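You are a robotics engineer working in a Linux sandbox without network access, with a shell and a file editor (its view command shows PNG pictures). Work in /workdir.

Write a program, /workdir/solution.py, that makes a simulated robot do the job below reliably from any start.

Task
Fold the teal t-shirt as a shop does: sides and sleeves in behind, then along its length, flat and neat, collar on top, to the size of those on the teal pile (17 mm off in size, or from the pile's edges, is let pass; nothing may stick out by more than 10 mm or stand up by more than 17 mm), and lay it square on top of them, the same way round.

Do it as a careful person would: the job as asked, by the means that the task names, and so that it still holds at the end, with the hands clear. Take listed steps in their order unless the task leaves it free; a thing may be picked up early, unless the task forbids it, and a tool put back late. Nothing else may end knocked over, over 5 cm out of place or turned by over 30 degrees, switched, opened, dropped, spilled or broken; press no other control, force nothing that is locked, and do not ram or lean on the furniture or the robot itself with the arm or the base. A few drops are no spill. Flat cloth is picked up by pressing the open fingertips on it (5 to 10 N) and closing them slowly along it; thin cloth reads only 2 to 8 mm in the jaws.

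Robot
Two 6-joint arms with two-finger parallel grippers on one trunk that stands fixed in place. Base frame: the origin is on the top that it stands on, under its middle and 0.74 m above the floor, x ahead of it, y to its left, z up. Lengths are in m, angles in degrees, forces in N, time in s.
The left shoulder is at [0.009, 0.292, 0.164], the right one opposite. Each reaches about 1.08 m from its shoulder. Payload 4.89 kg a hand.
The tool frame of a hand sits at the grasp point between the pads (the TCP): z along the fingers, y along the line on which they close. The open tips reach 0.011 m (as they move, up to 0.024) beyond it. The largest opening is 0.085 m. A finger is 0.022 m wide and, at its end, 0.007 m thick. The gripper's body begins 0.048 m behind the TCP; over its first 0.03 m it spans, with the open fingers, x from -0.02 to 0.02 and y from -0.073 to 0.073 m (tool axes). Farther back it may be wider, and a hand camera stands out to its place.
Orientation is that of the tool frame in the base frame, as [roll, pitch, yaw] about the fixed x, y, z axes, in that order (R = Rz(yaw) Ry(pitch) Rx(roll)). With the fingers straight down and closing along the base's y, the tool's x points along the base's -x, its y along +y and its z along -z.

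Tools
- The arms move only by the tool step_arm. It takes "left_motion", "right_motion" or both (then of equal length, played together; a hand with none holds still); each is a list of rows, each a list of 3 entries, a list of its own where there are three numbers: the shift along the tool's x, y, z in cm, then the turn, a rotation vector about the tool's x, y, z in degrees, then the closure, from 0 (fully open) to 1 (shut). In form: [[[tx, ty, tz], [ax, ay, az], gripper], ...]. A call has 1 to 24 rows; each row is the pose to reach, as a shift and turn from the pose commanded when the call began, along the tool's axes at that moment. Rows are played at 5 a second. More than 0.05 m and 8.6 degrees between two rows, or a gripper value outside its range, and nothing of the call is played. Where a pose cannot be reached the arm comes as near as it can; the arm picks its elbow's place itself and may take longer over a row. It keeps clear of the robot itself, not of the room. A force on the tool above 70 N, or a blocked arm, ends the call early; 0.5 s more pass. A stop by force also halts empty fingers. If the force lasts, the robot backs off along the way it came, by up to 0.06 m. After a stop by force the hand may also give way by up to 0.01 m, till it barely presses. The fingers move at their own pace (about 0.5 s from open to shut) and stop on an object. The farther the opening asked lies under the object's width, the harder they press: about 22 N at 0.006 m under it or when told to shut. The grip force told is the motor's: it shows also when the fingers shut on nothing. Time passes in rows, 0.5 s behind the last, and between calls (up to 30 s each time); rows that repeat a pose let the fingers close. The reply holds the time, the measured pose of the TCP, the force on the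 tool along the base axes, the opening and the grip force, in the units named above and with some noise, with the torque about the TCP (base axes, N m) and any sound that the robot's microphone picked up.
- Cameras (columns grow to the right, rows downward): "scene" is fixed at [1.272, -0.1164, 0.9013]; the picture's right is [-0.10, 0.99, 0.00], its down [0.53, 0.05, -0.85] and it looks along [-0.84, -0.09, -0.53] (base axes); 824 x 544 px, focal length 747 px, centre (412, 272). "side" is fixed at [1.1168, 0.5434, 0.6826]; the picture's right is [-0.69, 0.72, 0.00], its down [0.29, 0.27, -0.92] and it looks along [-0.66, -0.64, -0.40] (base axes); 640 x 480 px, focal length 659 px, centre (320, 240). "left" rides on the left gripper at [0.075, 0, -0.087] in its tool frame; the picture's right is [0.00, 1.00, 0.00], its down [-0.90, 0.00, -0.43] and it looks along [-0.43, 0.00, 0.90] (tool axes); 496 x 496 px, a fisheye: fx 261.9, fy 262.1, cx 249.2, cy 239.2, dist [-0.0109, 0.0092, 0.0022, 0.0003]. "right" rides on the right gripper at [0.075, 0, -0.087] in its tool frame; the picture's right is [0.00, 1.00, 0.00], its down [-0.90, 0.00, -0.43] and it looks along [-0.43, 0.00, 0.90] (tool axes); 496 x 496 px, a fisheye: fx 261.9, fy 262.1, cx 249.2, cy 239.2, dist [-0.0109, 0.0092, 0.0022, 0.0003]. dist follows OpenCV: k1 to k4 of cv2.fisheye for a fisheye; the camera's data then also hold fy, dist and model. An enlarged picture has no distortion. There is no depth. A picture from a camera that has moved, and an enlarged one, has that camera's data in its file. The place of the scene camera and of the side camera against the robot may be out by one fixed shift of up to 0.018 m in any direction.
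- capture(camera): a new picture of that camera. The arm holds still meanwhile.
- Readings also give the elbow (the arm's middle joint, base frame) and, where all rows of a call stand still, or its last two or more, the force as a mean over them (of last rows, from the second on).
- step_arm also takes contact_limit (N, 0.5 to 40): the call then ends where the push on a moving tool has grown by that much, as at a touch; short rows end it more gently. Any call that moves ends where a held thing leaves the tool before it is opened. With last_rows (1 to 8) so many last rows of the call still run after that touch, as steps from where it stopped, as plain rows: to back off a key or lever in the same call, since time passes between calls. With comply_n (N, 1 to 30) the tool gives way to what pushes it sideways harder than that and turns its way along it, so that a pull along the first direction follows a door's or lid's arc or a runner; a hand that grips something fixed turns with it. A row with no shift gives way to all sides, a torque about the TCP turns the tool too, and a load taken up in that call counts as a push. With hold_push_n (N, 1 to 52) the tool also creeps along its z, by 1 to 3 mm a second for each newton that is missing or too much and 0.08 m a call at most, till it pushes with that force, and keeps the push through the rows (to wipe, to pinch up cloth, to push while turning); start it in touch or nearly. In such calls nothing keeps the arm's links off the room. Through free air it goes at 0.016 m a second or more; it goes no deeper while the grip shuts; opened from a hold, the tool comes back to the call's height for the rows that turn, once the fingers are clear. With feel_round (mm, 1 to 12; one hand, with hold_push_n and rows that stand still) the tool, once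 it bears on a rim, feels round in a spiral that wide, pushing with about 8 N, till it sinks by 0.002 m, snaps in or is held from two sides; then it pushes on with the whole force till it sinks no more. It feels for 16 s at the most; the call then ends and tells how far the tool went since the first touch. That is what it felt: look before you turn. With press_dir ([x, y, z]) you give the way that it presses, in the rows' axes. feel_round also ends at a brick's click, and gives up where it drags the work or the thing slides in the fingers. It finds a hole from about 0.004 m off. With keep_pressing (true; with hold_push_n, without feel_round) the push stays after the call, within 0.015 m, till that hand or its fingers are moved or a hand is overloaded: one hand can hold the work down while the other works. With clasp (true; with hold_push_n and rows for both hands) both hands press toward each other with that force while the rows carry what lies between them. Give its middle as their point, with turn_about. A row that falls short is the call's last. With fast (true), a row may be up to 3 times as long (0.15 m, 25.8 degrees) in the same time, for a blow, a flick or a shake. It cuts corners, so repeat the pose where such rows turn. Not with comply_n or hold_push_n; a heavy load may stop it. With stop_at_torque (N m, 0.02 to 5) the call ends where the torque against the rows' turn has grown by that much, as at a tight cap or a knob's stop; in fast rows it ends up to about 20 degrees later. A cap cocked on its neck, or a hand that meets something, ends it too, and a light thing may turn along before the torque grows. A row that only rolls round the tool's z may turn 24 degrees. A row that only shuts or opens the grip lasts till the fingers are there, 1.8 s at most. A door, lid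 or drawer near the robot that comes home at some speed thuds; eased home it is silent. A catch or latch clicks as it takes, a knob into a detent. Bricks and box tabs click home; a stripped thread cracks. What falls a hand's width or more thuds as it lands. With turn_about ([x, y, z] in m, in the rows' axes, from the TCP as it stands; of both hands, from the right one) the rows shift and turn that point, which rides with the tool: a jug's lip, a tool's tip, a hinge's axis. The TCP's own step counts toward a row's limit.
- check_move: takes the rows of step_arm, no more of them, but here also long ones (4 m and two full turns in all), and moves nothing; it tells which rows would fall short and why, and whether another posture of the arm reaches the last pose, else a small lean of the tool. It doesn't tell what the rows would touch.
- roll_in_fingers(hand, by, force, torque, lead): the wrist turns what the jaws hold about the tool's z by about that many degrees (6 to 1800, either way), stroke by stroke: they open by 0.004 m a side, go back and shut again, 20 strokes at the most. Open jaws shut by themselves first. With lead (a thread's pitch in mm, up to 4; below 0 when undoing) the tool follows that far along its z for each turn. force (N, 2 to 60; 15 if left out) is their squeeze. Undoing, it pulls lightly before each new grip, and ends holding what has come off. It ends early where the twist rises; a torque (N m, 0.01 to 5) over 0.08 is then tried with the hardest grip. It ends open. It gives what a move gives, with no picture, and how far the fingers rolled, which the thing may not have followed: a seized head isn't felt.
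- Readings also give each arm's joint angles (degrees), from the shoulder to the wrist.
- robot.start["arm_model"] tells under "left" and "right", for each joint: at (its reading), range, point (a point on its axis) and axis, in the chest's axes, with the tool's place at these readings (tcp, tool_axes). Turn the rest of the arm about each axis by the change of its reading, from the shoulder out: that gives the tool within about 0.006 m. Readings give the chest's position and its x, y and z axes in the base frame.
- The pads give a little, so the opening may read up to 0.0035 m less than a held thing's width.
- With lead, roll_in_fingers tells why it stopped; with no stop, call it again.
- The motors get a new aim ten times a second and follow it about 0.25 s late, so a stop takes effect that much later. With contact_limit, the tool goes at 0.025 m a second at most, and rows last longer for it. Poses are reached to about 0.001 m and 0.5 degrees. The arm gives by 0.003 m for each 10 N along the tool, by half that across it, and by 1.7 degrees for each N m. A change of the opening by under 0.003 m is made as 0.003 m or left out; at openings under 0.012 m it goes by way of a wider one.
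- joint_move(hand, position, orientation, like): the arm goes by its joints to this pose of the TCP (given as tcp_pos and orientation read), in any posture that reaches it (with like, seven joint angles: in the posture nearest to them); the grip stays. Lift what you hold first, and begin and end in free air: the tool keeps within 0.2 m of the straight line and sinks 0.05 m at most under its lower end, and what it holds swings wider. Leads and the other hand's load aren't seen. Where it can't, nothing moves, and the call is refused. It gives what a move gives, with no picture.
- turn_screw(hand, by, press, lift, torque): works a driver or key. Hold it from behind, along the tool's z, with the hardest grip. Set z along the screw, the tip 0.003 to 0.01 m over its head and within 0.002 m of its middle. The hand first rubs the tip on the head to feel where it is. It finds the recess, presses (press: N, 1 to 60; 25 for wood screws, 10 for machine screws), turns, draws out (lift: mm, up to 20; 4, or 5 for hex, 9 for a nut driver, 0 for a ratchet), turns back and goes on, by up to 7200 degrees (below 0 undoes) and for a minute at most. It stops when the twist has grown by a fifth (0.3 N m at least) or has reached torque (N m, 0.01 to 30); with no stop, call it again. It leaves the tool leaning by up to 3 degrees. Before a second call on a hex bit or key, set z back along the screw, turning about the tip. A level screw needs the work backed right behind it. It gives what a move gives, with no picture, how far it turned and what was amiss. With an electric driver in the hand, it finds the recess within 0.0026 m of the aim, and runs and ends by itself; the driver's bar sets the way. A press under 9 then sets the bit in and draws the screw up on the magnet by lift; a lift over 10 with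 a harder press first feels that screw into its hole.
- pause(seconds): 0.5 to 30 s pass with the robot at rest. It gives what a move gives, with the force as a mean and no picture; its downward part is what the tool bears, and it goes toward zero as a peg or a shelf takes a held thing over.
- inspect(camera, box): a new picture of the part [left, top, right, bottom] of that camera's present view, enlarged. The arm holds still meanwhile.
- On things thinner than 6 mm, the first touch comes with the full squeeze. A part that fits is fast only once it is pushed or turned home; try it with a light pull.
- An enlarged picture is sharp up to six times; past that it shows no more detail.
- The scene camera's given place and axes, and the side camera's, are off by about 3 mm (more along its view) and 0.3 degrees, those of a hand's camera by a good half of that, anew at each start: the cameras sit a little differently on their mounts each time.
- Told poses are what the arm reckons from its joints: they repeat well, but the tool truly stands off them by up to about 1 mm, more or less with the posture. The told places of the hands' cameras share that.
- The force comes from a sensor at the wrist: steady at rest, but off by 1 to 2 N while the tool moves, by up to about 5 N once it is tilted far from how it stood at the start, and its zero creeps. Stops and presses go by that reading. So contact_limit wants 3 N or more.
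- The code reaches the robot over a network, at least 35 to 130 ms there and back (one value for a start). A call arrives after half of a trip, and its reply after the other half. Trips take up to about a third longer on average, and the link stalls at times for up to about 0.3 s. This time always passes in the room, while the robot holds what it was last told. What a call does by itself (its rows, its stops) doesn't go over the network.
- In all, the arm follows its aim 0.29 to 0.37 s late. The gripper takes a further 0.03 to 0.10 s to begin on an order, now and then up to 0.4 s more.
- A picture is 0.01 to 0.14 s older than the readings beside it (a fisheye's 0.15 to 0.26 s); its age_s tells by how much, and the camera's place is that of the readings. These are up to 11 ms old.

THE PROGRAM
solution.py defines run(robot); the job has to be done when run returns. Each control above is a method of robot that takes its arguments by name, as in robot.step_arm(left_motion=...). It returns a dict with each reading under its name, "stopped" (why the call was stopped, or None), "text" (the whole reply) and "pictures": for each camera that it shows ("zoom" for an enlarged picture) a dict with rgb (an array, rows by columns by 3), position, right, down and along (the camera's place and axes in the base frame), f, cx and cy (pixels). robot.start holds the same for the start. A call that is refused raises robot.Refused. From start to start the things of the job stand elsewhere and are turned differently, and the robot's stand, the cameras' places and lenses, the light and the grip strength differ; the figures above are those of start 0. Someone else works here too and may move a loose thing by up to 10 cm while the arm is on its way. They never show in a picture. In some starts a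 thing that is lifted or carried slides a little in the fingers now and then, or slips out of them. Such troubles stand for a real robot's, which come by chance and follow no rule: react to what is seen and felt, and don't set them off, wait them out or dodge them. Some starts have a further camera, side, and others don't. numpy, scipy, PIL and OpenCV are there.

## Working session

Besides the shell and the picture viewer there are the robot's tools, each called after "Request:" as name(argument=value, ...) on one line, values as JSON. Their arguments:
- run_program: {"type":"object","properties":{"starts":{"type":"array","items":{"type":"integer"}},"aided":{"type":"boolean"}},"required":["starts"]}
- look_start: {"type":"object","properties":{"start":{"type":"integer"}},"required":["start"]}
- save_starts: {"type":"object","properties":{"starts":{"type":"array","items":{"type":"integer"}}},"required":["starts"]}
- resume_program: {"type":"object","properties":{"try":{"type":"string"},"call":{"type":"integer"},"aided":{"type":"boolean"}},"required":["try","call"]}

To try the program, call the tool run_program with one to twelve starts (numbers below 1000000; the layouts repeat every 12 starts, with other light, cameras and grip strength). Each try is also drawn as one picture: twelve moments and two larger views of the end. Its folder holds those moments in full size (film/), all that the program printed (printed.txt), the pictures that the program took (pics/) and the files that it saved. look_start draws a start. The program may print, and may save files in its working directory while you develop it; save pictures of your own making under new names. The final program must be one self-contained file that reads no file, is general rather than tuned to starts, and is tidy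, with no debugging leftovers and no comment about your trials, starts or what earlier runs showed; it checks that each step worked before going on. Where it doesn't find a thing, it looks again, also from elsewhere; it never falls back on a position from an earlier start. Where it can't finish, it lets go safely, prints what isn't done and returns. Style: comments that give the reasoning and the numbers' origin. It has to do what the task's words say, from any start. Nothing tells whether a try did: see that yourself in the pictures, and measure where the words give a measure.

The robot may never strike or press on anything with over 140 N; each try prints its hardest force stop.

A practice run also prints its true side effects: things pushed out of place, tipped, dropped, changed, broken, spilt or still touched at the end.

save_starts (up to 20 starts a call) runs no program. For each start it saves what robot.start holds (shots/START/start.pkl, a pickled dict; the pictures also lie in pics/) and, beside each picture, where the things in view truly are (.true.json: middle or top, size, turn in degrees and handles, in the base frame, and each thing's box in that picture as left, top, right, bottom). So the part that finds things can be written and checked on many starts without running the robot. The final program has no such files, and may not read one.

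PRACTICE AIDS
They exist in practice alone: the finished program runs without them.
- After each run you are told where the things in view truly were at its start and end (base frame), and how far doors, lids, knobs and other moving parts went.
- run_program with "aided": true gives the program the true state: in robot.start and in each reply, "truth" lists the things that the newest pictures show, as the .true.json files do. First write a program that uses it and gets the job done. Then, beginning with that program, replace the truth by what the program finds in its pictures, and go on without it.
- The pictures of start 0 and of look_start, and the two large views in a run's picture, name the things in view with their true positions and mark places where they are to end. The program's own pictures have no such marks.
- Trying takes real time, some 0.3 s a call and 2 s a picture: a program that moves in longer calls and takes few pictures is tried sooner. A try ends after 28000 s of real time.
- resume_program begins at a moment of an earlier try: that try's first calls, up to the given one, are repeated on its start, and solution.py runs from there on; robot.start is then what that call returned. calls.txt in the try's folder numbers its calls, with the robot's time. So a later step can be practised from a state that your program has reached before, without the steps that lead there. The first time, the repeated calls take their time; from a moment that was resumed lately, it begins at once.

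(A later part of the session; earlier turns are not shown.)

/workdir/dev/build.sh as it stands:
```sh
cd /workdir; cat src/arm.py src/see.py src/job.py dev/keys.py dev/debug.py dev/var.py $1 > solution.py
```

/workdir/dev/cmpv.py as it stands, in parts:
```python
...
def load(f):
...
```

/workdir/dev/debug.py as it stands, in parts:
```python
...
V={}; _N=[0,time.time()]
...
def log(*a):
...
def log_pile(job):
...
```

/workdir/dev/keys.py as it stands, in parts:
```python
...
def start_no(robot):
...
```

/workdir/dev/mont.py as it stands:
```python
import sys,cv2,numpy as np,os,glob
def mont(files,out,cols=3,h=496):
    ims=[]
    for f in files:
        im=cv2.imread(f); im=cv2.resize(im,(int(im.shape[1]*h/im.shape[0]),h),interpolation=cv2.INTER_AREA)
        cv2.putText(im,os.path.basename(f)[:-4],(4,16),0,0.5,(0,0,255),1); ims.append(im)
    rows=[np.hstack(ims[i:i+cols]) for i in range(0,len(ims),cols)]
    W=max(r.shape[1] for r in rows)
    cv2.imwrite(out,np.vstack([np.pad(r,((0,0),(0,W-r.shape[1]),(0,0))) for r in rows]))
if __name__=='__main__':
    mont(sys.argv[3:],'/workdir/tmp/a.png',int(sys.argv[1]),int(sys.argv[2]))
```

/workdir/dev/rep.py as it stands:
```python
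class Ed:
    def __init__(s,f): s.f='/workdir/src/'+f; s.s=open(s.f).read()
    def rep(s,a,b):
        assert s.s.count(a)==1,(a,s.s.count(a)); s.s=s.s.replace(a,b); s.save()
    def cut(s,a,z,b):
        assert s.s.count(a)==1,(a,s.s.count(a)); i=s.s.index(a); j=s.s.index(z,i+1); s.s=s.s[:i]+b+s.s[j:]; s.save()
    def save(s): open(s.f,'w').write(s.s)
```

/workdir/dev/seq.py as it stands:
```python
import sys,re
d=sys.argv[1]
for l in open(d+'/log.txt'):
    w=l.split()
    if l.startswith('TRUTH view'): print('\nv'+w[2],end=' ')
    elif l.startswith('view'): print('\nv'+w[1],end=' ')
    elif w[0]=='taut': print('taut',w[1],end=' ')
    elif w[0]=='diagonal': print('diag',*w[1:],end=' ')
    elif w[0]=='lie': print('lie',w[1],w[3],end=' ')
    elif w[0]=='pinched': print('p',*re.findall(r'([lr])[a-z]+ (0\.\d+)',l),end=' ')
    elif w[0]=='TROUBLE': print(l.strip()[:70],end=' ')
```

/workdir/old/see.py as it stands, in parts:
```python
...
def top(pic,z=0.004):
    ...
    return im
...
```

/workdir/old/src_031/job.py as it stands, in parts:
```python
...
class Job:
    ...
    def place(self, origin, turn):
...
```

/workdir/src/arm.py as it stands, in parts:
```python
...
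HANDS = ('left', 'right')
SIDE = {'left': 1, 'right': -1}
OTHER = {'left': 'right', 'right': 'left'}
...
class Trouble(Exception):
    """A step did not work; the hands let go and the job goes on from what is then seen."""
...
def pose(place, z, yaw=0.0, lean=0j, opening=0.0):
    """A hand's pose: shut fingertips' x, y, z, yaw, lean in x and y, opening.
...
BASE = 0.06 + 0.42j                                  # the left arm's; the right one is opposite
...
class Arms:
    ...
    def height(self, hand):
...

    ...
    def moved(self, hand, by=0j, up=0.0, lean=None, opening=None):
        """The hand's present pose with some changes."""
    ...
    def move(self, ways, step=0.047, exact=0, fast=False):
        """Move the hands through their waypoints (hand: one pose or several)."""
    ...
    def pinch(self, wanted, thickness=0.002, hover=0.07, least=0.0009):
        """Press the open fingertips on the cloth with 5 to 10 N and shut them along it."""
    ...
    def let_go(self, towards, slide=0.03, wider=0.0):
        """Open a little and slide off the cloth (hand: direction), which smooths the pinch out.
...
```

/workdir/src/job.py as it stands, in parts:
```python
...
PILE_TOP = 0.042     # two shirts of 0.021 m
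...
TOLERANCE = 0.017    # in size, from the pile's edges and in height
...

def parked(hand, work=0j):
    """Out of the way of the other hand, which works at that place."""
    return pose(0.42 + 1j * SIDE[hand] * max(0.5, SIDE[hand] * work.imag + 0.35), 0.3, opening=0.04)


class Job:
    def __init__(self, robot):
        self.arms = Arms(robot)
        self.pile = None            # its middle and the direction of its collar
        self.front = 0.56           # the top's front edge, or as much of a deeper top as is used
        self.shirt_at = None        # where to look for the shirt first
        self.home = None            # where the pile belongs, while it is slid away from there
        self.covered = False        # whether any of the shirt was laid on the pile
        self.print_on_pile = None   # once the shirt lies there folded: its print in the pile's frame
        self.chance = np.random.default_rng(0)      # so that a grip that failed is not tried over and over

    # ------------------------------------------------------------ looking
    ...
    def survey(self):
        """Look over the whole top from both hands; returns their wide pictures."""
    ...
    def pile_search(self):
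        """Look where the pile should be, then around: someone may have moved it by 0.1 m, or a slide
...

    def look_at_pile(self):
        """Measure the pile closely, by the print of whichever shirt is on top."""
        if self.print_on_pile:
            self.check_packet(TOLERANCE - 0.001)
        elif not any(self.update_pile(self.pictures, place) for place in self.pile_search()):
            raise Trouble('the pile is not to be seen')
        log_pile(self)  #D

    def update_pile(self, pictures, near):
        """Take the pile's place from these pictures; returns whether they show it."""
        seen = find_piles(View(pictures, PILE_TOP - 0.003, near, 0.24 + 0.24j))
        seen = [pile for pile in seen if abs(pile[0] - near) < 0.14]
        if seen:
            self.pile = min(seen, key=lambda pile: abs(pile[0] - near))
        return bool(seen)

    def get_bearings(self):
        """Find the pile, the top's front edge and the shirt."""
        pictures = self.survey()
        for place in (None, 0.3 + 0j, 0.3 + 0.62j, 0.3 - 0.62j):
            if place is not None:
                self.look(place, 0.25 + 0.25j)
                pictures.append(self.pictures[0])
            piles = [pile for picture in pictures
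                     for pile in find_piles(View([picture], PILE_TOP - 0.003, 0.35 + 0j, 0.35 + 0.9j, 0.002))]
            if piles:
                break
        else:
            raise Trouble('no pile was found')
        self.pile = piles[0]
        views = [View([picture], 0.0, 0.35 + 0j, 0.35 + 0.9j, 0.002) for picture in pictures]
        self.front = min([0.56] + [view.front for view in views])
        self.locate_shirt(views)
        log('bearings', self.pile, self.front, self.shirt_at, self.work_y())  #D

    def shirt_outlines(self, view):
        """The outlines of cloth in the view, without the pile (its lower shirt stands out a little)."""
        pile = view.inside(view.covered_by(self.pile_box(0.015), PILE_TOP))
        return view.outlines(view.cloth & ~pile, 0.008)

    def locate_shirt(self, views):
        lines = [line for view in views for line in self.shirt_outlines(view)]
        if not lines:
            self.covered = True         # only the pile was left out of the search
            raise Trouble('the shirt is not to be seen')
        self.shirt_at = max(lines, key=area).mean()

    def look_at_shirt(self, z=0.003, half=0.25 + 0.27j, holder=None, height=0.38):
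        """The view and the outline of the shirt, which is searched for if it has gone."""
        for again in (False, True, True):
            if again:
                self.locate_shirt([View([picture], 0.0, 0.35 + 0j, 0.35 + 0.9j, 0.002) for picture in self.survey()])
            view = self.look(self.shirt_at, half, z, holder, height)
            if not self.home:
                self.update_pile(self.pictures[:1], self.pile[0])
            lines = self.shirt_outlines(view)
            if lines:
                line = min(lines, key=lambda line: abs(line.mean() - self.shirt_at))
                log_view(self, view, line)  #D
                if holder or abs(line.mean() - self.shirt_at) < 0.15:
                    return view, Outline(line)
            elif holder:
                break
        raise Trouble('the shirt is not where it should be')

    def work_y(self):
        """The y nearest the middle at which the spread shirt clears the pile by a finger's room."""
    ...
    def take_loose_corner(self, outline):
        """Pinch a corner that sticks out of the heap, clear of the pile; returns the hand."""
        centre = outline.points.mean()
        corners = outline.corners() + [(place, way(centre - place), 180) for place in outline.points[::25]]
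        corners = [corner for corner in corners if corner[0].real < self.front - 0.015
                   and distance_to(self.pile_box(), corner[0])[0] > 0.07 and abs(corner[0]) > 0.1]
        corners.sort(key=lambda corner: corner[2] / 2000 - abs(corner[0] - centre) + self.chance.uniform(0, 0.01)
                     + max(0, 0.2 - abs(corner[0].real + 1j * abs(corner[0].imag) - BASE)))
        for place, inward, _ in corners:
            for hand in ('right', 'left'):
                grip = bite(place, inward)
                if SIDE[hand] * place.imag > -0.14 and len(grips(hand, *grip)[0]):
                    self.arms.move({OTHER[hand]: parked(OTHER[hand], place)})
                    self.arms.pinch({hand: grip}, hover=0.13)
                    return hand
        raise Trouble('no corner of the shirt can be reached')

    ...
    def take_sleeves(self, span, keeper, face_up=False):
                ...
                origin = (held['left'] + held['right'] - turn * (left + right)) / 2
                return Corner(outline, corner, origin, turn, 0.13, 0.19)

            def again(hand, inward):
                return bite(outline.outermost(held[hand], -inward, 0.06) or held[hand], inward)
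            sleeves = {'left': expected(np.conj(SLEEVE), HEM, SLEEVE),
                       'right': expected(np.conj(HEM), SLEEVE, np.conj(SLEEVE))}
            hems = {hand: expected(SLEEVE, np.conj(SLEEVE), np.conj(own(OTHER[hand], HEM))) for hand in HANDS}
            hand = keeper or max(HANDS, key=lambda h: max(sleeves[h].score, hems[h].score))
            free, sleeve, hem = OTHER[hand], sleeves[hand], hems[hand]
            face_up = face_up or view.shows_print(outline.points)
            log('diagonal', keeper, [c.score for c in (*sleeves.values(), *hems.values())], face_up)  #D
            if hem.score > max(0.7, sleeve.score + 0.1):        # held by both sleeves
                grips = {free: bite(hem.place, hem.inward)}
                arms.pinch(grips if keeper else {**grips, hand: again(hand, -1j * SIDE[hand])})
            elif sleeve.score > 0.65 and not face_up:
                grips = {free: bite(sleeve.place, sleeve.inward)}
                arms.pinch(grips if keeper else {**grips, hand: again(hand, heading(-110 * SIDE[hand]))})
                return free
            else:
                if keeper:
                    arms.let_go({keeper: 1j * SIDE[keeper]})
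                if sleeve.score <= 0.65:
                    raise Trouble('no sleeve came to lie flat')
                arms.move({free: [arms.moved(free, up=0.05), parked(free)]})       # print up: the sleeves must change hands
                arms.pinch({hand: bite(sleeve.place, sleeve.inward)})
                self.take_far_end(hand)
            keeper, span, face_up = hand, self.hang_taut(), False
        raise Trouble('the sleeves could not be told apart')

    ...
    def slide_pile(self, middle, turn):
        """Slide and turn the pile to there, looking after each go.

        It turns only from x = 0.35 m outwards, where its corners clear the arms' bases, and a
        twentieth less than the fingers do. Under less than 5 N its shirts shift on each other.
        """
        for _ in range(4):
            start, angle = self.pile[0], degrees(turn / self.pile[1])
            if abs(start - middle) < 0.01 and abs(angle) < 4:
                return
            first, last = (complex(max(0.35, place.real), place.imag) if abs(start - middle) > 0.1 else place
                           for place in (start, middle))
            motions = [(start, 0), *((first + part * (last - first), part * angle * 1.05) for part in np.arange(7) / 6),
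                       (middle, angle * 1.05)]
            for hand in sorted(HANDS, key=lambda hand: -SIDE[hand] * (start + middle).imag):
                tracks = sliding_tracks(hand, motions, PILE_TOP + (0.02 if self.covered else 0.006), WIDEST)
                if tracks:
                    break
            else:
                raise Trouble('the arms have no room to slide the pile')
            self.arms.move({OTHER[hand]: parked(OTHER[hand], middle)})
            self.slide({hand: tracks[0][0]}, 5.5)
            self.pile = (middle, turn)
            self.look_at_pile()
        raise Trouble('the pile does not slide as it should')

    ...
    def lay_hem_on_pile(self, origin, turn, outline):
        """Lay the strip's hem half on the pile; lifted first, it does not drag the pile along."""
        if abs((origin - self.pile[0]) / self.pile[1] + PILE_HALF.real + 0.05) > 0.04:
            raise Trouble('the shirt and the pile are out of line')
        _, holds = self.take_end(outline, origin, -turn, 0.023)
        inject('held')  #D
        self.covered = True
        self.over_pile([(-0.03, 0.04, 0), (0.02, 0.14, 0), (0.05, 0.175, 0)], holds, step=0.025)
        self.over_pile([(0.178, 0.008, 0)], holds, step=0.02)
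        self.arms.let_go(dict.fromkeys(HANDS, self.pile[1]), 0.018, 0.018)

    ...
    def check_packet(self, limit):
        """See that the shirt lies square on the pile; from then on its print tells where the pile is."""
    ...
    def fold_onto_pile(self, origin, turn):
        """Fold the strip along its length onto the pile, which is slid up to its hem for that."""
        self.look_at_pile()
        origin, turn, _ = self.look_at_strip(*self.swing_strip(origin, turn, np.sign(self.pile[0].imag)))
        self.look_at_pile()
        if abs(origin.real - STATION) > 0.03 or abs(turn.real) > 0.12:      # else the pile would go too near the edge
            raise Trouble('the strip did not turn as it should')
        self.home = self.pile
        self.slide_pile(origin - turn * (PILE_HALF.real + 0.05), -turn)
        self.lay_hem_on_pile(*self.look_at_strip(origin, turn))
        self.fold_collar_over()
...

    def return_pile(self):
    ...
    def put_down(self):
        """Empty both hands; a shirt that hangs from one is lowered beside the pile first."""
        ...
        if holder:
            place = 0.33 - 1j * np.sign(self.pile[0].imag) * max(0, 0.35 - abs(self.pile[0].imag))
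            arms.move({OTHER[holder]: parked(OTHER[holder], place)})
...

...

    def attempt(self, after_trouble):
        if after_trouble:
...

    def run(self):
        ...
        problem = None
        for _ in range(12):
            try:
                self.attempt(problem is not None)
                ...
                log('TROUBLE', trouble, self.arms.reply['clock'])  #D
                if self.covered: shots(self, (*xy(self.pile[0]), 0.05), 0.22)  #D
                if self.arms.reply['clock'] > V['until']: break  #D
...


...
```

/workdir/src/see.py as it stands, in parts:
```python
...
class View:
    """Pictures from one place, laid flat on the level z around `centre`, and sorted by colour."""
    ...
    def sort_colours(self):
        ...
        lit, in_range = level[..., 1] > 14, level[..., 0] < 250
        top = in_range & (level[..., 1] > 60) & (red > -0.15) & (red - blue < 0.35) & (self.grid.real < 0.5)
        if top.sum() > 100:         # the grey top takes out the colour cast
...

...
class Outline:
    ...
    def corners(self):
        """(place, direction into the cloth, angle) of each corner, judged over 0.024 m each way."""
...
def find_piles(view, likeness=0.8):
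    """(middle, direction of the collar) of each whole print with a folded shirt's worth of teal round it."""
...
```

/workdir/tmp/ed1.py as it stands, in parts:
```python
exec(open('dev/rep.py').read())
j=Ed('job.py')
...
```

View /workdir/tmp/a.png

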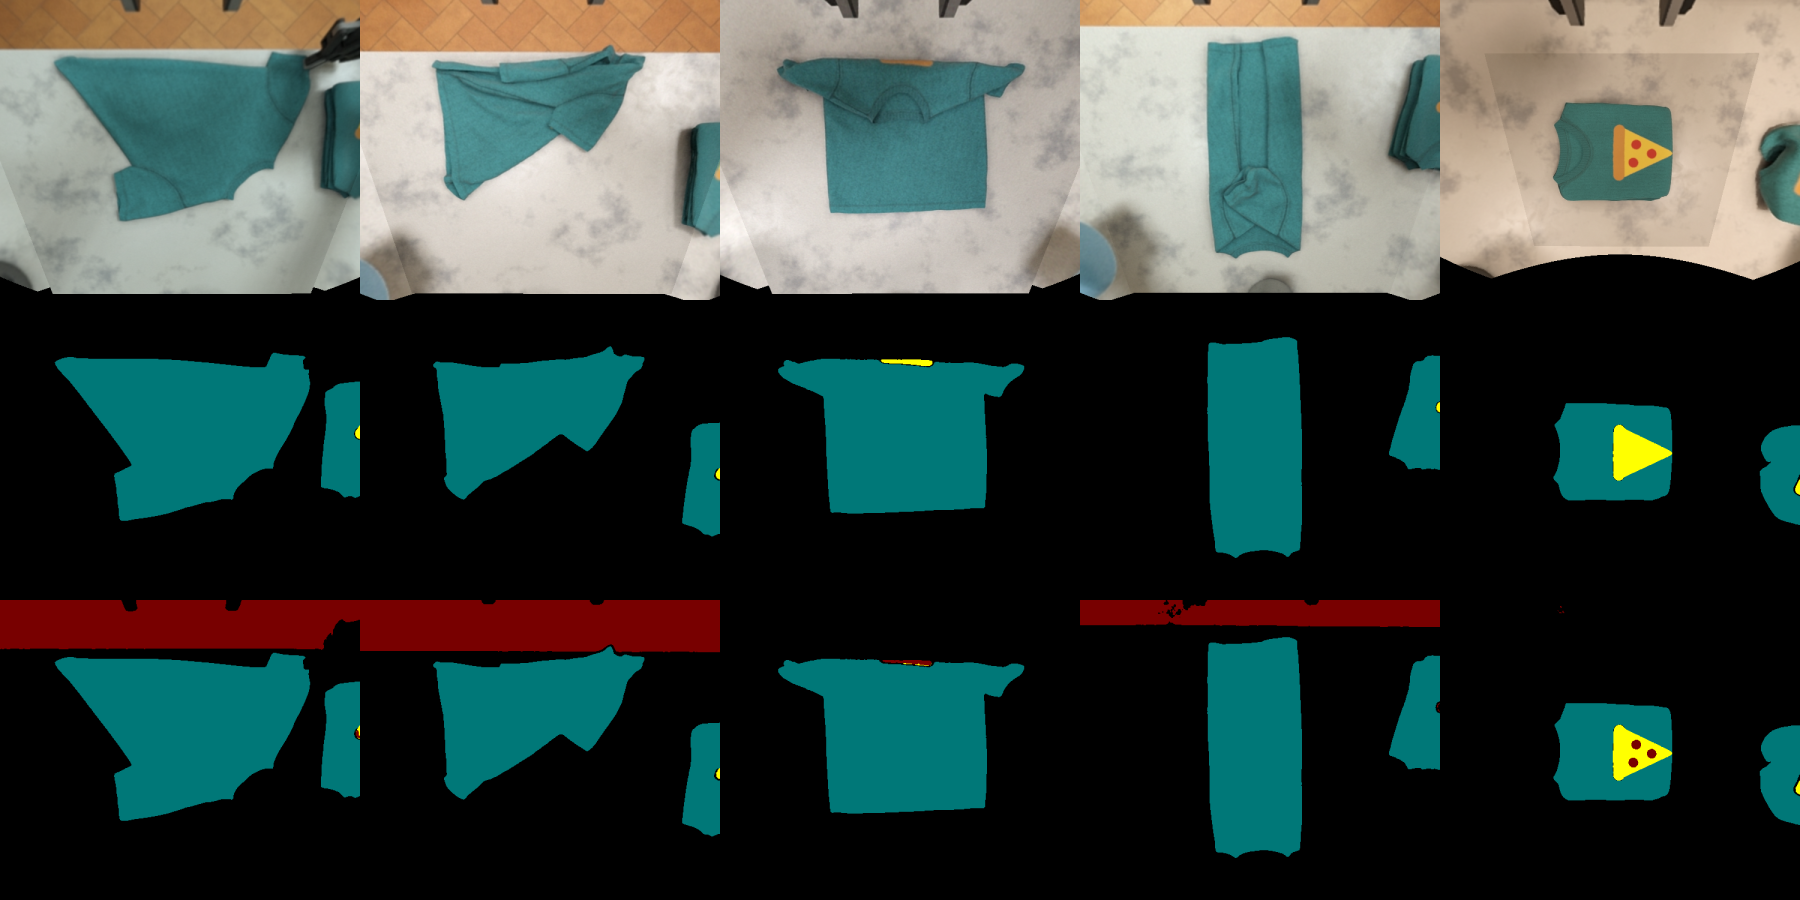

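```bash
cd /workdir && sed -i 's/(red - blue < 0.35)/(red - blue < 0.45)/' src/see.py && python3 dev/seq.py runs/035_start30 | cut -c1-200 | sed -n 14,36p; python3 dev/mont.py 6 300 $(for i in $(seq 17 34); do echo runs/035_start30/v$i.jpg; done)
```

```text
v13 p ('l', '0.003') ('r', '0.003') 
v14 TROUBLE the hem half does not lie right on the pile 303.9 p ('r', '0.007') 
v17 lie 0.081 False p ('r', '0.000') p ('r', '0.002') 
v18 p ('l', '0.003') taut 0.366 
v19 p ('r', '0.003') taut 0.464 
v20 diag None (0.000 0.000 0.000 0.000) False TROUBLE no sleeve came to lie flat 430.9 
v21 lie 0.375 False p ('r', '0.003') 
v22 p ('l', '0.003') taut 0.477 
v23 diag None (0.566 0.000 0.000 0.000) False TROUBLE no sleeve came to lie flat 485.1 
v24 lie 0.350 False p ('r', '0.003') 
v25 p ('l', '0.004') taut 0.493 
v26 diag None (0.558 0.000 0.000 0.000) False TROUBLE no sleeve came to lie flat 541.2 
v27 lie 0.365 False p ('r', '0.002') 
v28 p ('l', '0.003') taut 0.540 
v29 diag None (0.814 0.514 0.679 0.522) True p ('l', '0.004') 
v30 p ('r', '0.003') taut 0.467 
v31 diag left (0.000 0.701 0.591 0.950) False TROUBLE no sleeve came to lie flat 650.8 
v32 lie 0.513 False p ('r', '0.003') 
v33 p ('l', '0.003') taut 0.476 
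v34 diag None (0.000 0.648 0.000 0.676) False TROUBLE no sleeve came to lie flat 706.0 
v35 lie 0.339 False p ('r', '0.003') 
v36 p ('l', '0.003') taut 0.499 
v37 diag None (0.000 0.676 0.000 0.662) False p ('l', '0.003') ('r', '0.003') taut 0.441 
```

View /workdir/tmp/a.png

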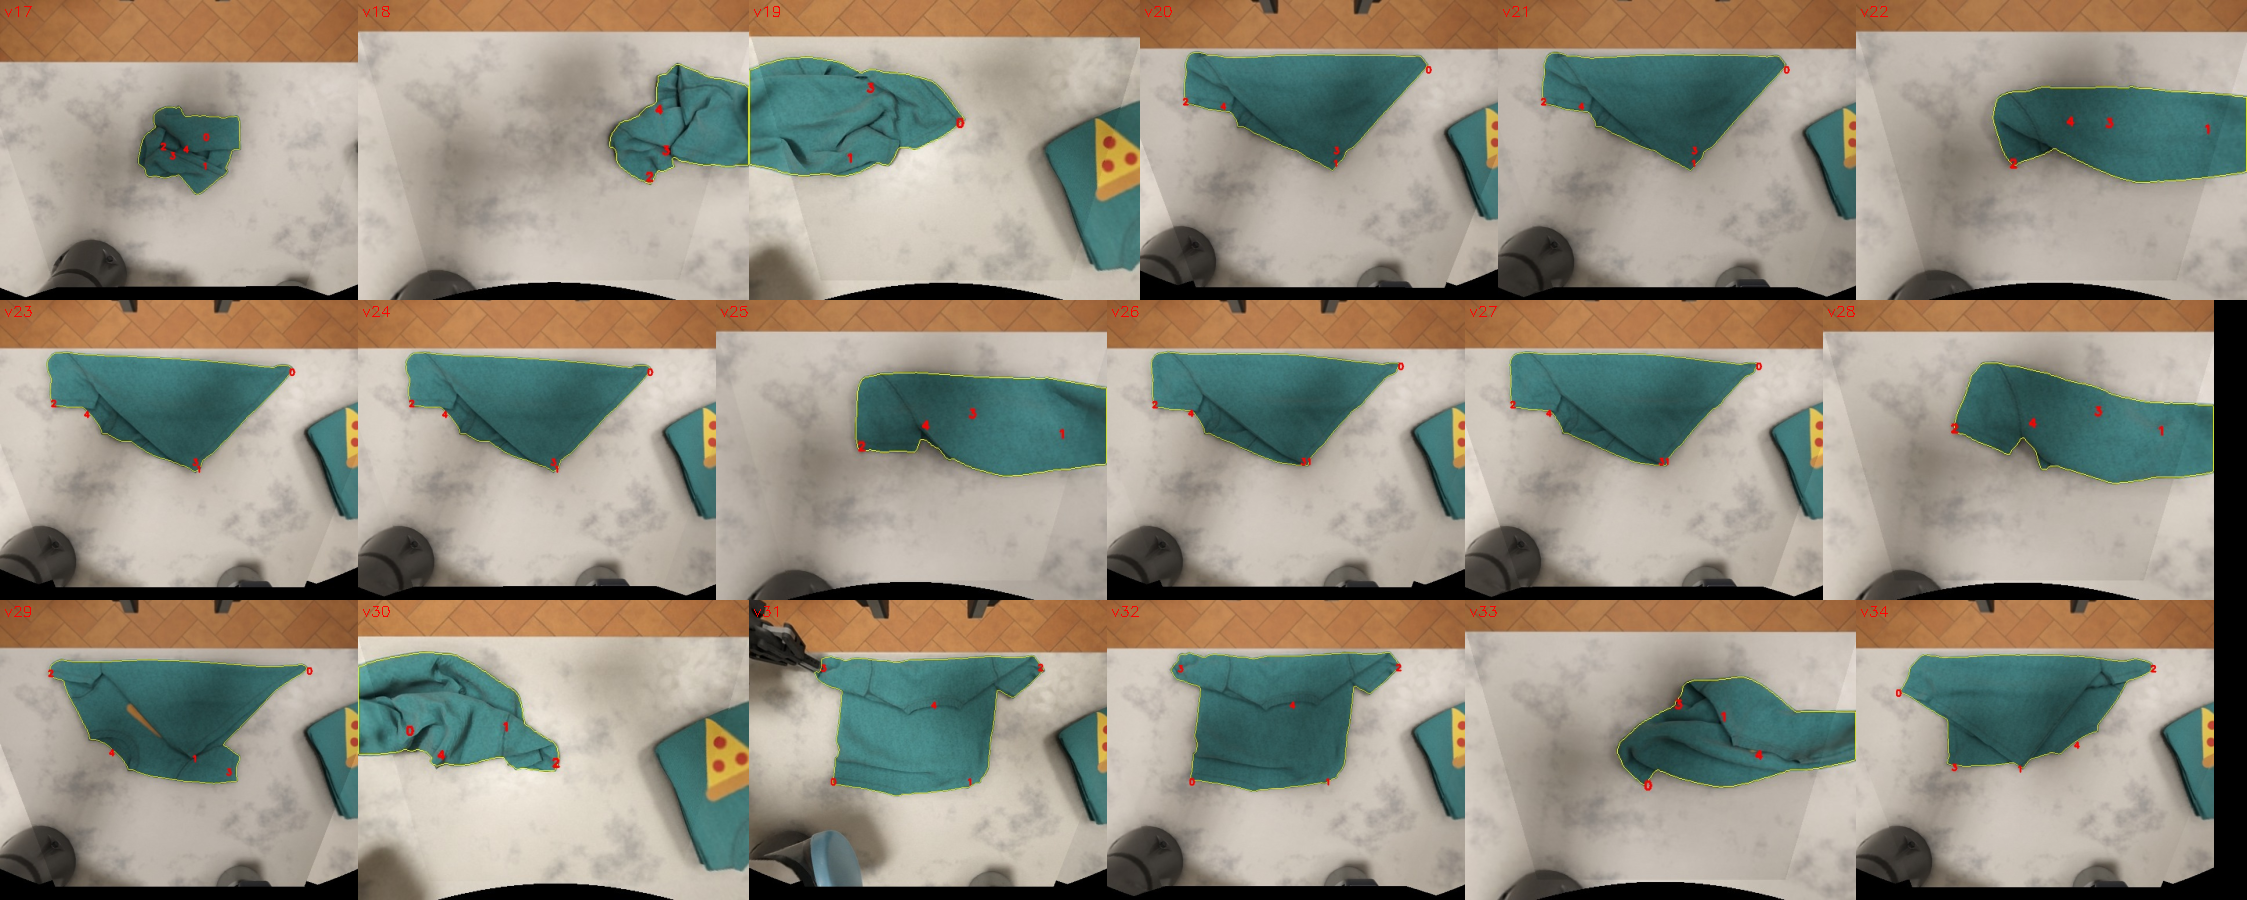

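```bash
cd /workdir && cat runs/035_start35/printed.txt | head; grep -n "TROUBLE" runs/035_start35/log.txt | cut -c1-200; n=$(grep -n "TROUBLE.*force\|TROUBLE.*Force" runs/035_start35/log.txt | head -1 | cut -d: -f1); sed -n "$((n-12)),$((n+2))p" runs/035_start35/log.txt | cut -c1-250; python3 dev/seq.py runs/035_start35 | cut -c1-220
```

```text
199:TROUBLE the shirt does not lie square on the pile 307.6
253:TROUBLE stopped in row 5 (left hand): the force on the tool passed its limit at 70 N (the readings are from after the stop); the commanded pose is now the measured one 385.1
lie 0.076 44.3 False True ((0.000 0.000) (0.000 0.000) (0.000 0.000)) 0.204
  step 1 t 372.5 real 1444  err 0.001 (r (0.420 -0.500 0.325) [0.0, -0.1, -0.1] 0.0399) top (0.090)
  step 13 t 376.1 real 1451  err 0.001 (l (0.225 0.183 0.041) [-0.6, 0.6, 0.3] 0.0300) top (0.088)
  step 1 t 377.1 real 1460  err 0.001 (l (0.225 0.183 0.027) [-0.5, 0.2, 0.6] 0.0300) top (0.088)
  step 1 t 378.1 real 1468  err 0.003 (l (0.225 0.183 0.026) [-1.6, 1.0, 6.4] 0.0303) top (0.088)
  step 5 t 379.9 real 1482  err 0.003 (l (0.239 0.188 0.026) [-1.4, -0.2, 4.9] 0.0000) top (0.085)
pinched ((left 0.000 4.600))
  step 3 t 381.3 real 1490  err 0.001 (l (0.228 0.184 0.039) [-0.8, 0.0, 0.4] 0.0381) top (0.078)
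  step 1 t 382.3 real 1496  err 0.001 (l (0.229 0.184 0.025) [-0.6, 0.5, 0.3] 0.0381) top (0.078)
  step 1 t 383.3 real 1501  err 0.002 (l (0.229 0.184 0.024) [-1.0, 1.5, 5.5] 0.0381) top (0.078)
  step 5 t 385.1 real 1511 stopped in row 5 (left hand): the force on the tool passed its limit at 70 N (the readings are from after the stop); the commanded pose is now the measured one err 0.008 (l (0.240 0.188 0.025) [-0.7, 0.5, 1.3] 0.0000) top (
TEXT ()
TROUBLE stopped in row 5 (left hand): the force on the tool passed its limit at 70 N (the readings are from after the stop); the commanded pose is now the measured one 385.1
  step 5 t 386.9 real 1524  err 0.001 (l (0.241 0.187 0.183) [-0.7, 0.5, -0.3] 0.0399) (r (0.420 -0.500 0.325) [0.5, -0.3, 0.0] 0.0399) top (0.077)
  step 11 t 389.9 real 1528  err 0.002 (r (0.458 -0.351 0.325) [-0.4, -0.5, 0.5] 0.0399) (l (0.420 0.500 0.323) [-0.7, 0.5, -0.4] 0.0399) top (0.077)

v1 lie 0.123 False p ('r', '0.003') 
v2 p ('l', '0.004') taut 0.485 
v3 diag None (0.677 0.651 0.974 0.970) True p ('l', '0.002') ('r', '0.002') taut 0.546 
v4 diag left (0.868 0.480 0.779 0.489) False p ('r', '0.002') taut 0.500 
v5 p ('l', '0.000') ('r', '0.000') p ('l', '0.005') ('r', '0.003') 
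v6 lie 0.829 True p ('l', '0.003') ('r', '0.004') 
v7 p ('l', '0.003') ('r', '0.002') 
v8 
v9 
v10 p ('l', '0.004') ('r', '0.005') 
v11 p ('l', '0.005') ('r', '0.005') 
v14 TROUBLE the shirt does not lie square on the pile 307.6 p ('r', '0.009') 
v17 lie 0.076 False p ('l', '0.000') TROUBLE stopped in row 5 (left hand): the force on the tool passed its 
v18 lie 0.087 False p ('l', '0.004') 
v19 p ('r', '0.002') taut 0.337 
v20 p ('l', '0.004') taut 0.491 
v21 diag None (0.331 0.766 0.476 0.796) True p ('r', '0.002') 
v22 p ('l', '0.002') taut 0.523 
v23 diag right (0.487 0.769 0.492 0.780) False p ('l', '0.002') taut 0.520 
v24 p ('l', '0.000') ('r', '0.004') p ('l', '0.004') 
v25 lie 0.796 True p ('l', '0.002') ('r', '0.004') 
v26 p ('l', '0.002') ('r', '0.002') 
v27 
v28 
v29 p ('l', '0.002') ('r', '0.004') 
v30 p ('l', '0.003') ('r', '0.004') 
v33 
v34 
```

```bash
cd /workdir && python3 - <<'E'
exec(open('dev/rep.py').read()); j=Ed('job.py')
j.rep("        self.covered = False        # whether any of the shirt was laid on the pile\n","")
j.rep("        self.chance = np.random.default_rng(0)      # so that a grip that failed is not tried over and over\n",
"        self.led_nowhere = []       # the corners last held, if the shirt did not spread from them\n        self.chance = np.random.default_rng(0)      # so that a grip that failed is not tried over and over\n")
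j.cut("    def look_at_pile(self):","    def update_pile",'''    def find_pile(self):
        return any(self.update_pile(self.pictures, place) for place in self.pile_search())

    def look_at_pile(self):
        """Measure the pile closely, by the print of whichever shirt is on top."""
        if self.print_on_pile:
            self.check_packet(TOLERANCE - 0.001)
        elif not self.find_pile():
            raise Trouble('the pile is not to be seen')
        log_pile(self)  #D

''')
j.cut("        views = [View([picture], 0.0, 0.35","    def shirt_outlines",'''        self.front = min(0.56, *(whole_top(picture, 0.0).front for picture in pictures))
        if not self.locate_shirt(pictures):
            raise Trouble('the shirt is not to be seen')
        log('bearings', self.pile, self.front, self.shirt_at, self.work_y())  #D

''')
j.rep('''            piles = [pile for picture in pictures
                     for pile in find_piles(View([picture], PILE_TOP - 0.003, 0.35 + 0j, 0.35 + 0.9j, 0.002))]
''','''            piles = [pile for picture in pictures for pile in find_piles(whole_top(picture, PILE_TOP - 0.003))]
''')
j.cut("    def locate_shirt","    def look_at_shirt",'''    def locate_shirt(self, pictures):
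        """Note where these pictures show the most cloth beside the pile; returns whether they show any."""
        lines = [line for picture in pictures for line in self.shirt_outlines(whole_top(picture, 0.0))]
        if lines:
            self.shirt_at = max(lines, key=area).mean()
        return bool(lines)

''')
j.rep('''            if again:
                self.locate_shirt([View([picture], 0.0, 0.35 + 0j, 0.35 + 0.9j, 0.002) for picture in self.survey()])
''','''            if again and not self.locate_shirt(self.survey()):
                break
''')
j.rep('''def parked(hand''','''def whole_top(picture, z):
    """A coarse view of all of the top that the arms can reach."""
    return View([picture], z, 0.35 + 0j, 0.35 + 0.9j, 0.002)


def parked(hand''')
j.cut("        corners.sort(","        for place, inward, _ in corners:",'''        shunned, self.led_nowhere = self.led_nowhere, []

        def cost(place, _, angle):      # best are sharp corners, far out and not close to an arm's base
            return (angle / 2000 - abs(place - centre) + max(0, 0.2 - abs(place.real + 1j * abs(place.imag) - BASE))
                    + any(abs(place - other) < 0.12 for other in shunned) + self.chance.uniform(0, 0.01))
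''')
j.rep("        for place, inward, _ in corners:","        for place, inward, _ in sorted(corners, key=lambda corner: cost(*corner)):")
j.rep('''            hand = keeper or max(HANDS, key=lambda h: max(sleeves[h].score, hems[h].score))
''','''            margin = {hand: max(sleeves[hand].score - 0.65, hems[hand].score - 0.7) for hand in HANDS}
            if keeper and margin[keeper] <= 0:
                arms.let_go({keeper: 1j * SIDE[keeper]})
                keeper = None
            hand = keeper or max(HANDS, key=lambda h: max(sleeves[h].score, hems[h].score))
''')
j.rep('''                if sleeve.score <= 0.65:
''','''                if sleeve.score <= 0.65:
                    self.led_nowhere = list(held.values())
''')
j.rep("(0.02 if self.covered else 0.006)","(0.02 if self.print_on_pile else 0.006)")
j.rep("        self.covered = True\n        self.over_pile","        self.over_pile")
j.rep("        self.home = self.pile\n","        self.home = self.home or self.pile\n")
j.cut("            place = 0.33 - 1j","    def attempt(",'''            place = 0.35 - 1j * np.sign(self.pile[0].imag) * max(0, 0.35 - abs(self.pile[0].imag))
            hung, end = pose(place - 0.08, 0.48), place + 0.09       # in a line: a tall heap is hard to pinch
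            arms.move({OTHER[holder]: parked(OTHER[holder], place)})
            arms.move({holder: [arms.moved(holder, up=max(0, 0.35 - arms.height(holder))), hung, hung, hung,
                                pose(end, 0.05), pose(end, 0.05, opening=0.04), pose(end, 0.2, opening=0.04)]})
            self.shirt_at = place

    def pinch_on_pile(self):
        """Take hold of whatever lies on the pile, near its middle."""
        middle, turn = self.pile
        hand = 'left' if middle.imag > 0 else 'right'
        spot = middle + turn * (0.02 + complex(*self.chance.uniform(-0.02, 0.02, 2)))
        self.arms.move({OTHER[hand]: parked(OTHER[hand])})
        self.arms.pinch({hand: (spot, turn, 0.05, 0.0, 0.0, 40, PILE_TOP)}, 0.012, 0.09)
        return hand

    def clear_pile(self):
        """Lift the shirt off the pile if it lies there, and put the pile back where it belongs.

        The pile is bare when a print shows there and the shirt is seen somewhere else.
        """
        for go in range(5):
            print_shows, beside = self.find_pile(), self.locate_shirt(self.survey())
            if print_shows and beside:
                return self.return_pile()
            self.home = self.home or self.pile          # the fingers may drag it
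            with suppress(Trouble):
                hand = self.take_loose_corner(self.look_at_shirt()[1]) if beside and go % 2 else self.pinch_on_pile()
                self.arms.move({hand: self.arms.moved(hand, up=0.05)})
            self.put_down()
        raise Trouble('the shirt does not come off the pile')

''')
j.rep("for _ in range(12):\n            try:","for _ in range(20):\n            try:")
j.rep("if self.covered: shots","if self.home: shots")
j.rep("> 2400:","> 2700:")
E
sh dev/build.sh; grep -n "covered\b" src/*.py dev/dry.py; cat dev/dry.py
```

```text
"""dry run of solution.py on a kinematic robot with drawn pictures (only to catch slips in the code)"""
import sys,os,time
os.makedirs('/workdir/tmp/dry',exist_ok=True); os.chdir('/workdir/tmp/dry')
exec(open('/workdir/solution.py').read()); exec(open('/workdir/dev/fake.py').read())
P=[(0.38,-0.281,90),(0.381,-0.301,95),(0.304,-0.369,90),(0.363,-0.465,88),(0.252,0.621,-94),(0.315,-0.534,83),(0.277,-0.248,119),(0.264,0.654,-84),(0.377,-0.329,82),(0.214,0.226,-74),(0.284,-0.27,107),(0.38,-0.338,80)]
W={}
class Drawn(Fake):
    def step_arm(s,**k):
        R=Fake.step_arm(s,**k); span=R['left_tcp_pos'][1]-R['right_tcp_pos'][1]
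        R['right_contact_force']=[0,max(0,span-0.465)*270,7. if R['right_tcp_pos'][2]<0.029+(W.get('zz',0)) else 0]
        R['left_contact_force']=[0,0,7. if R['left_tcp_pos'][2]<0.029+W.get('zz',0) else 0]
        for h in HANDS:
            if k.get(h+'_motion'): s.state[h+'_gripper_width']=R[h+'_gripper_width']=max(0.003,WIDEST*(1-k[h+'_motion'][-1][2]))
        return R
    def capture(s,camera):
        h=camera if camera in HANDS else 'left'
        R=Rot.from_euler('xyz',s.state[h+'_orientation'],degrees=True)
        p=dict(position=np.array(s.state[h+'_tcp_pos'])+R.apply([0.075,0,-0.087]),right=np.array([0,1.,0]),down=np.array([1.,0,0]),along=np.array([0,0,-1.]),f=330.,cx=400,cy=400)
        p['rgb']=im=np.full((800,800,3),170,np.uint8)
        def draw(poly,z,col):
            u,v,_=project(p,poly,z); cv2.fillPoly(im,[np.round(np.c_[u.ravel(),v.ravel()]*16).astype(np.int32)],col,shift=4)
        m,r=W['pile']; z=W['top']-0.003
        draw(m+r*PILE_BOX,z,(66,120,126)); draw(m+r*PIZZA,z,(200,150,80)); draw(m+r*PIZZA[PIZZA.real<-0.022],z,(220,200,90))
        if W['shirt'] is not None: draw(W['shirt'],0.003,(66,120,126))
        return dict(pictures={camera:p})
def after(name,f):
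    g=getattr(Job,name)
    def h(self,*a,**k):
        r=g(self,*a,**k); f(self,*a); return r
    setattr(Job,name,h)
_look=Job.look_at_shirt
def look2(self,*a,**k):
    if k.get('half')==0.17+0.2j:
        hp=self.arms.place(k['holder']); W['shirt']=hp+way(self.shirt_at-hp)*np.array([0.1+0.05j,0.3+0.06j,0.4,0.3-0.06j,0.1-0.05j])
    return _look(self,*a,**k)
Job.look_at_shirt=look2
def diag(self,span):
    l,r=(self.arms.place(h) for h in HANDS); t=way((r-l)/(HEM-np.conj(SLEEVE))); S=(l+r-t*(HEM+np.conj(SLEEVE)))/2+t*SHIRT; W['shirt']=S[S.real<l.real]
after('lay_outwards',diag)
def flat(self,*a): W['o']=SHOULDERS+0.41+1j*self.y; W['shirt']=W['o']-SHIRT; W['k']=0
after('draw_out',flat)
_lbs=Job.lay_by_sleeves
def lbs(self):
    W['shirt']=self.front+1j*self.work_y()-(np.minimum(SHIRT.real,np.maximum(0.16,SHIRT.real-0.13))+1j*SHIRT.imag); _lbs(self)
Job.lay_by_sleeves=lbs
after('get_bearings',lambda s:setattr(s,'front',0.51 if n in(5,6) else 0.56))
def roll(self,*a):
    W['k']+=1; S=SHIRT
    if W['k']==1: W['shirt']=W['o']-(S.real+1j*np.maximum(S.imag,-WIDTH/2))
    if W['k']==2: W['shirt']=W['o']-STRIP
after('roll_over',roll)
_slide=Job.slide
def slide(self,tracks,force):
    t=next(iter(tracks.values())); height=t[0][2]; spot,end,angle=complex(*t[0][:2]),complex(*t[-1][:2]),t[-1][3]-t[0][3]
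    W['zz']=height-0.023 if height>0.03 else 0
    _slide(self,tracks,force); W['zz']=0
    if height>0.03: W['pile']=(W['pile'][0]+end-spot,W['pile'][1]*heading(angle/1.05))
    else: W['shirt']=end+(W['shirt']-spot)*heading(angle)
    log('slid',[t[0] for t in tracks.values()],end,angle)
Job.slide=slide
_ph=Job.packet_height
def ph(self):
    try: return _ph(self)
    except Trouble: return 0.07
Job.packet_height=ph
def hem(self,*a):
    m,r=W['pile']; S=STRIP[STRIP.real>0.18]; W['shirt']=m-r*(PILE_HALF.real+0.24-0.415+S)
after('lay_hem_on_pile',hem)
def folded(self,*a): W['shirt']=None; W['top']=0.066
after('fold_collar_over',folded)
for n in map(int,sys.argv[1:]):
    x,y,a=P[n]; W.update(pile=(complex(x,y),heading(a+90)),top=0.042,zz=0,shirt=0.3-0.02j*np.sign(y)*3+np.array([0.1,0.07j,-0.08+0.05j,-0.08-0.05j,-0.07j]))
    open('log.txt','w').close(); t=time.process_time(); R=Drawn(n); run(R)
    print('==',n,'sim',round(R.state['clock']),'cpu',round(time.process_time()-t,1)); sys.stdout.flush(); os.system("grep -v '^  step' log.txt | grep -v '^view' | cut -c1-220"+(" | grep -E 'STRAIN|TROUBLE|Trace|Error|File|slid'" if len(sys.argv)>2 else ''))
```

```bash
cd /workdir && tail -c 400 dev/keys.py; python3 - <<'E'
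import pickle,glob
K={}
for f in glob.glob('shots/*/start.pkl'):
    s=pickle.load(open(f,'rb')); K[tuple(round(v,2) for v in list(s['left_tcp_pos'])+list(s['right_tcp_pos']))]=int(f.split('/')[1])
t=open('dev/keys.py').read(); rest=t[t.index('\n'):]
open('dev/keys.py','w').write('KEYS='+repr(K)+rest); print(len(K))
E
cat > dev/var.py <<'E'
def variants(robot):
    try: n=start_no(robot)
    except Exception: n=-1
    return dict(n=n,until=800,fail={204:'packet',205:'hem',206:'recheck',208:'packet',209:'held',210:'packet',212:'hem',213:'packet'}.get(n))
def inject(name):
    if V.get('fail')==name: V['fail']=None; raise Trouble('INJECTED '+name)
E
sh dev/build.sh; python3 dev/dry.py 0 4 6 9 10 | cut -c1-200
```

```text
 0.09, 0.29, 0.61, -0.35, 0.34): 35, (0.62, 0.19, 0.3, 0.61, -0.37, 0.37): 36, (0.55, 0.13, 0.3, 0.53, -0.42, 0.36): 37, (0.55, 0.09, 0.35, 0.49, -0.28, 0.29): 38, (0.39, -0.03, 0.34, 0.45, -0.57, 0.33): 39}
def start_no(robot):
    p=np.array(robot.start['left_tcp_pos']+robot.start['right_tcp_pos']); k=min(KEYS,key=lambda k:np.abs(p-k).max())
    return KEYS[k] if np.abs(p-k).max()<0.008 else -1
100
== 0 sim 231 cpu 5.5
slid ((0.140 0.120 0.012 -0.005 -24.0 0.002 0.040) (0.485 0.120 0.008 65.0 0.000 0.000 0.040)) 0.360+0.435j -90.0
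slid ((0.380 -0.281 0.048 -27.3 0.000 0.000 0.085)) 0.360-0.114j 94.7
STRAIN 0.002 ((0.440 0.074 0.004 -180.0 0.000 0.000 0.000) (0.279 0.074 0.005 -0.023 6.000 -0.002 0.000))
slid ((0.360 -0.114 0.062 67.4 0.000 0.000 0.085)) 0.380-0.281j -94.8
== 4 sim 226 cpu 4.4
slid ((0.140 -0.000 0.010 -25.0 -10.9 5.072 0.040) (0.485 -0.000 0.008 -65.0 0.000 0.000 0.040)) 0.360-0.435j 90.0
slid ((0.252 0.621 0.048 -69.3 0.000 0.000 0.085)) 0.360+0.114j 98.6
STRAIN 0.004 ((0.279 -0.074 0.004 0.007 0.000 0.000 0.000) (0.440 -0.074 0.005 180.0 -6.000 -0.001 0.000))
slid ((0.360 0.114 0.062 29.2 0.000 0.000 0.085)) 0.252+0.621j -98.4
== 6 sim 231 cpu 5.5
slid ((0.140 0.130 0.012 -0.004 -24.0 0.002 0.040) (0.485 0.130 0.008 65.0 0.000 0.000 0.040)) 0.360+0.435j -90.0
slid ((0.277 -0.248 0.050 -11.9 -11.7 2.477 0.085)) 0.360-0.114j 63.8
STRAIN 0.002 ((0.440 0.074 0.004 -180.0 0.000 0.000 0.000) (0.279 0.074 0.005 -0.022 6.000 -0.002 0.000))
slid ((0.360 -0.114 0.064 51.9 -7.410 -9.439 0.085)) 0.277-0.248j -63.7
== 9 sim 228 cpu 5.6
slid ((0.140 -0.160 0.014 -0.005 -34.0 0.003 0.040) (0.485 -0.160 0.008 -65.0 0.000 0.000 0.040)) 0.360-0.435j 90.0
slid ((0.214 0.226 0.052 -58.9 -12.4 20.5 0.085)) 0.360+0.114j 77.7
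STRAIN 0.004 ((0.279 -0.074 0.004 0.007 0.000 0.000 0.000) (0.440 -0.074 0.005 180.0 -6.000 -0.001 0.000))
slid ((0.360 0.114 0.066 18.8 -22.7 -7.754 0.085)) 0.214+0.226j -77.7
== 10 sim 229 cpu 5.2
slid ((0.140 0.140 0.014 25.0 -30.8 -14.4 0.040) (0.485 0.140 0.008 65.0 0.000 0.000 0.040)) 0.360+0.435j -90.0
slid ((0.284 -0.270 0.050 -18.3 -11.4 3.770 0.085)) 0.360-0.114j 76.6
STRAIN 0.002 ((0.440 0.074 0.004 -180.0 0.000 0.000 0.000) (0.279 0.074 0.005 -0.023 6.000 -0.002 0.000))
slid ((0.360 -0.114 0.064 58.3 -6.297 -10.2 0.085)) 0.284-0.270j -76.7
```

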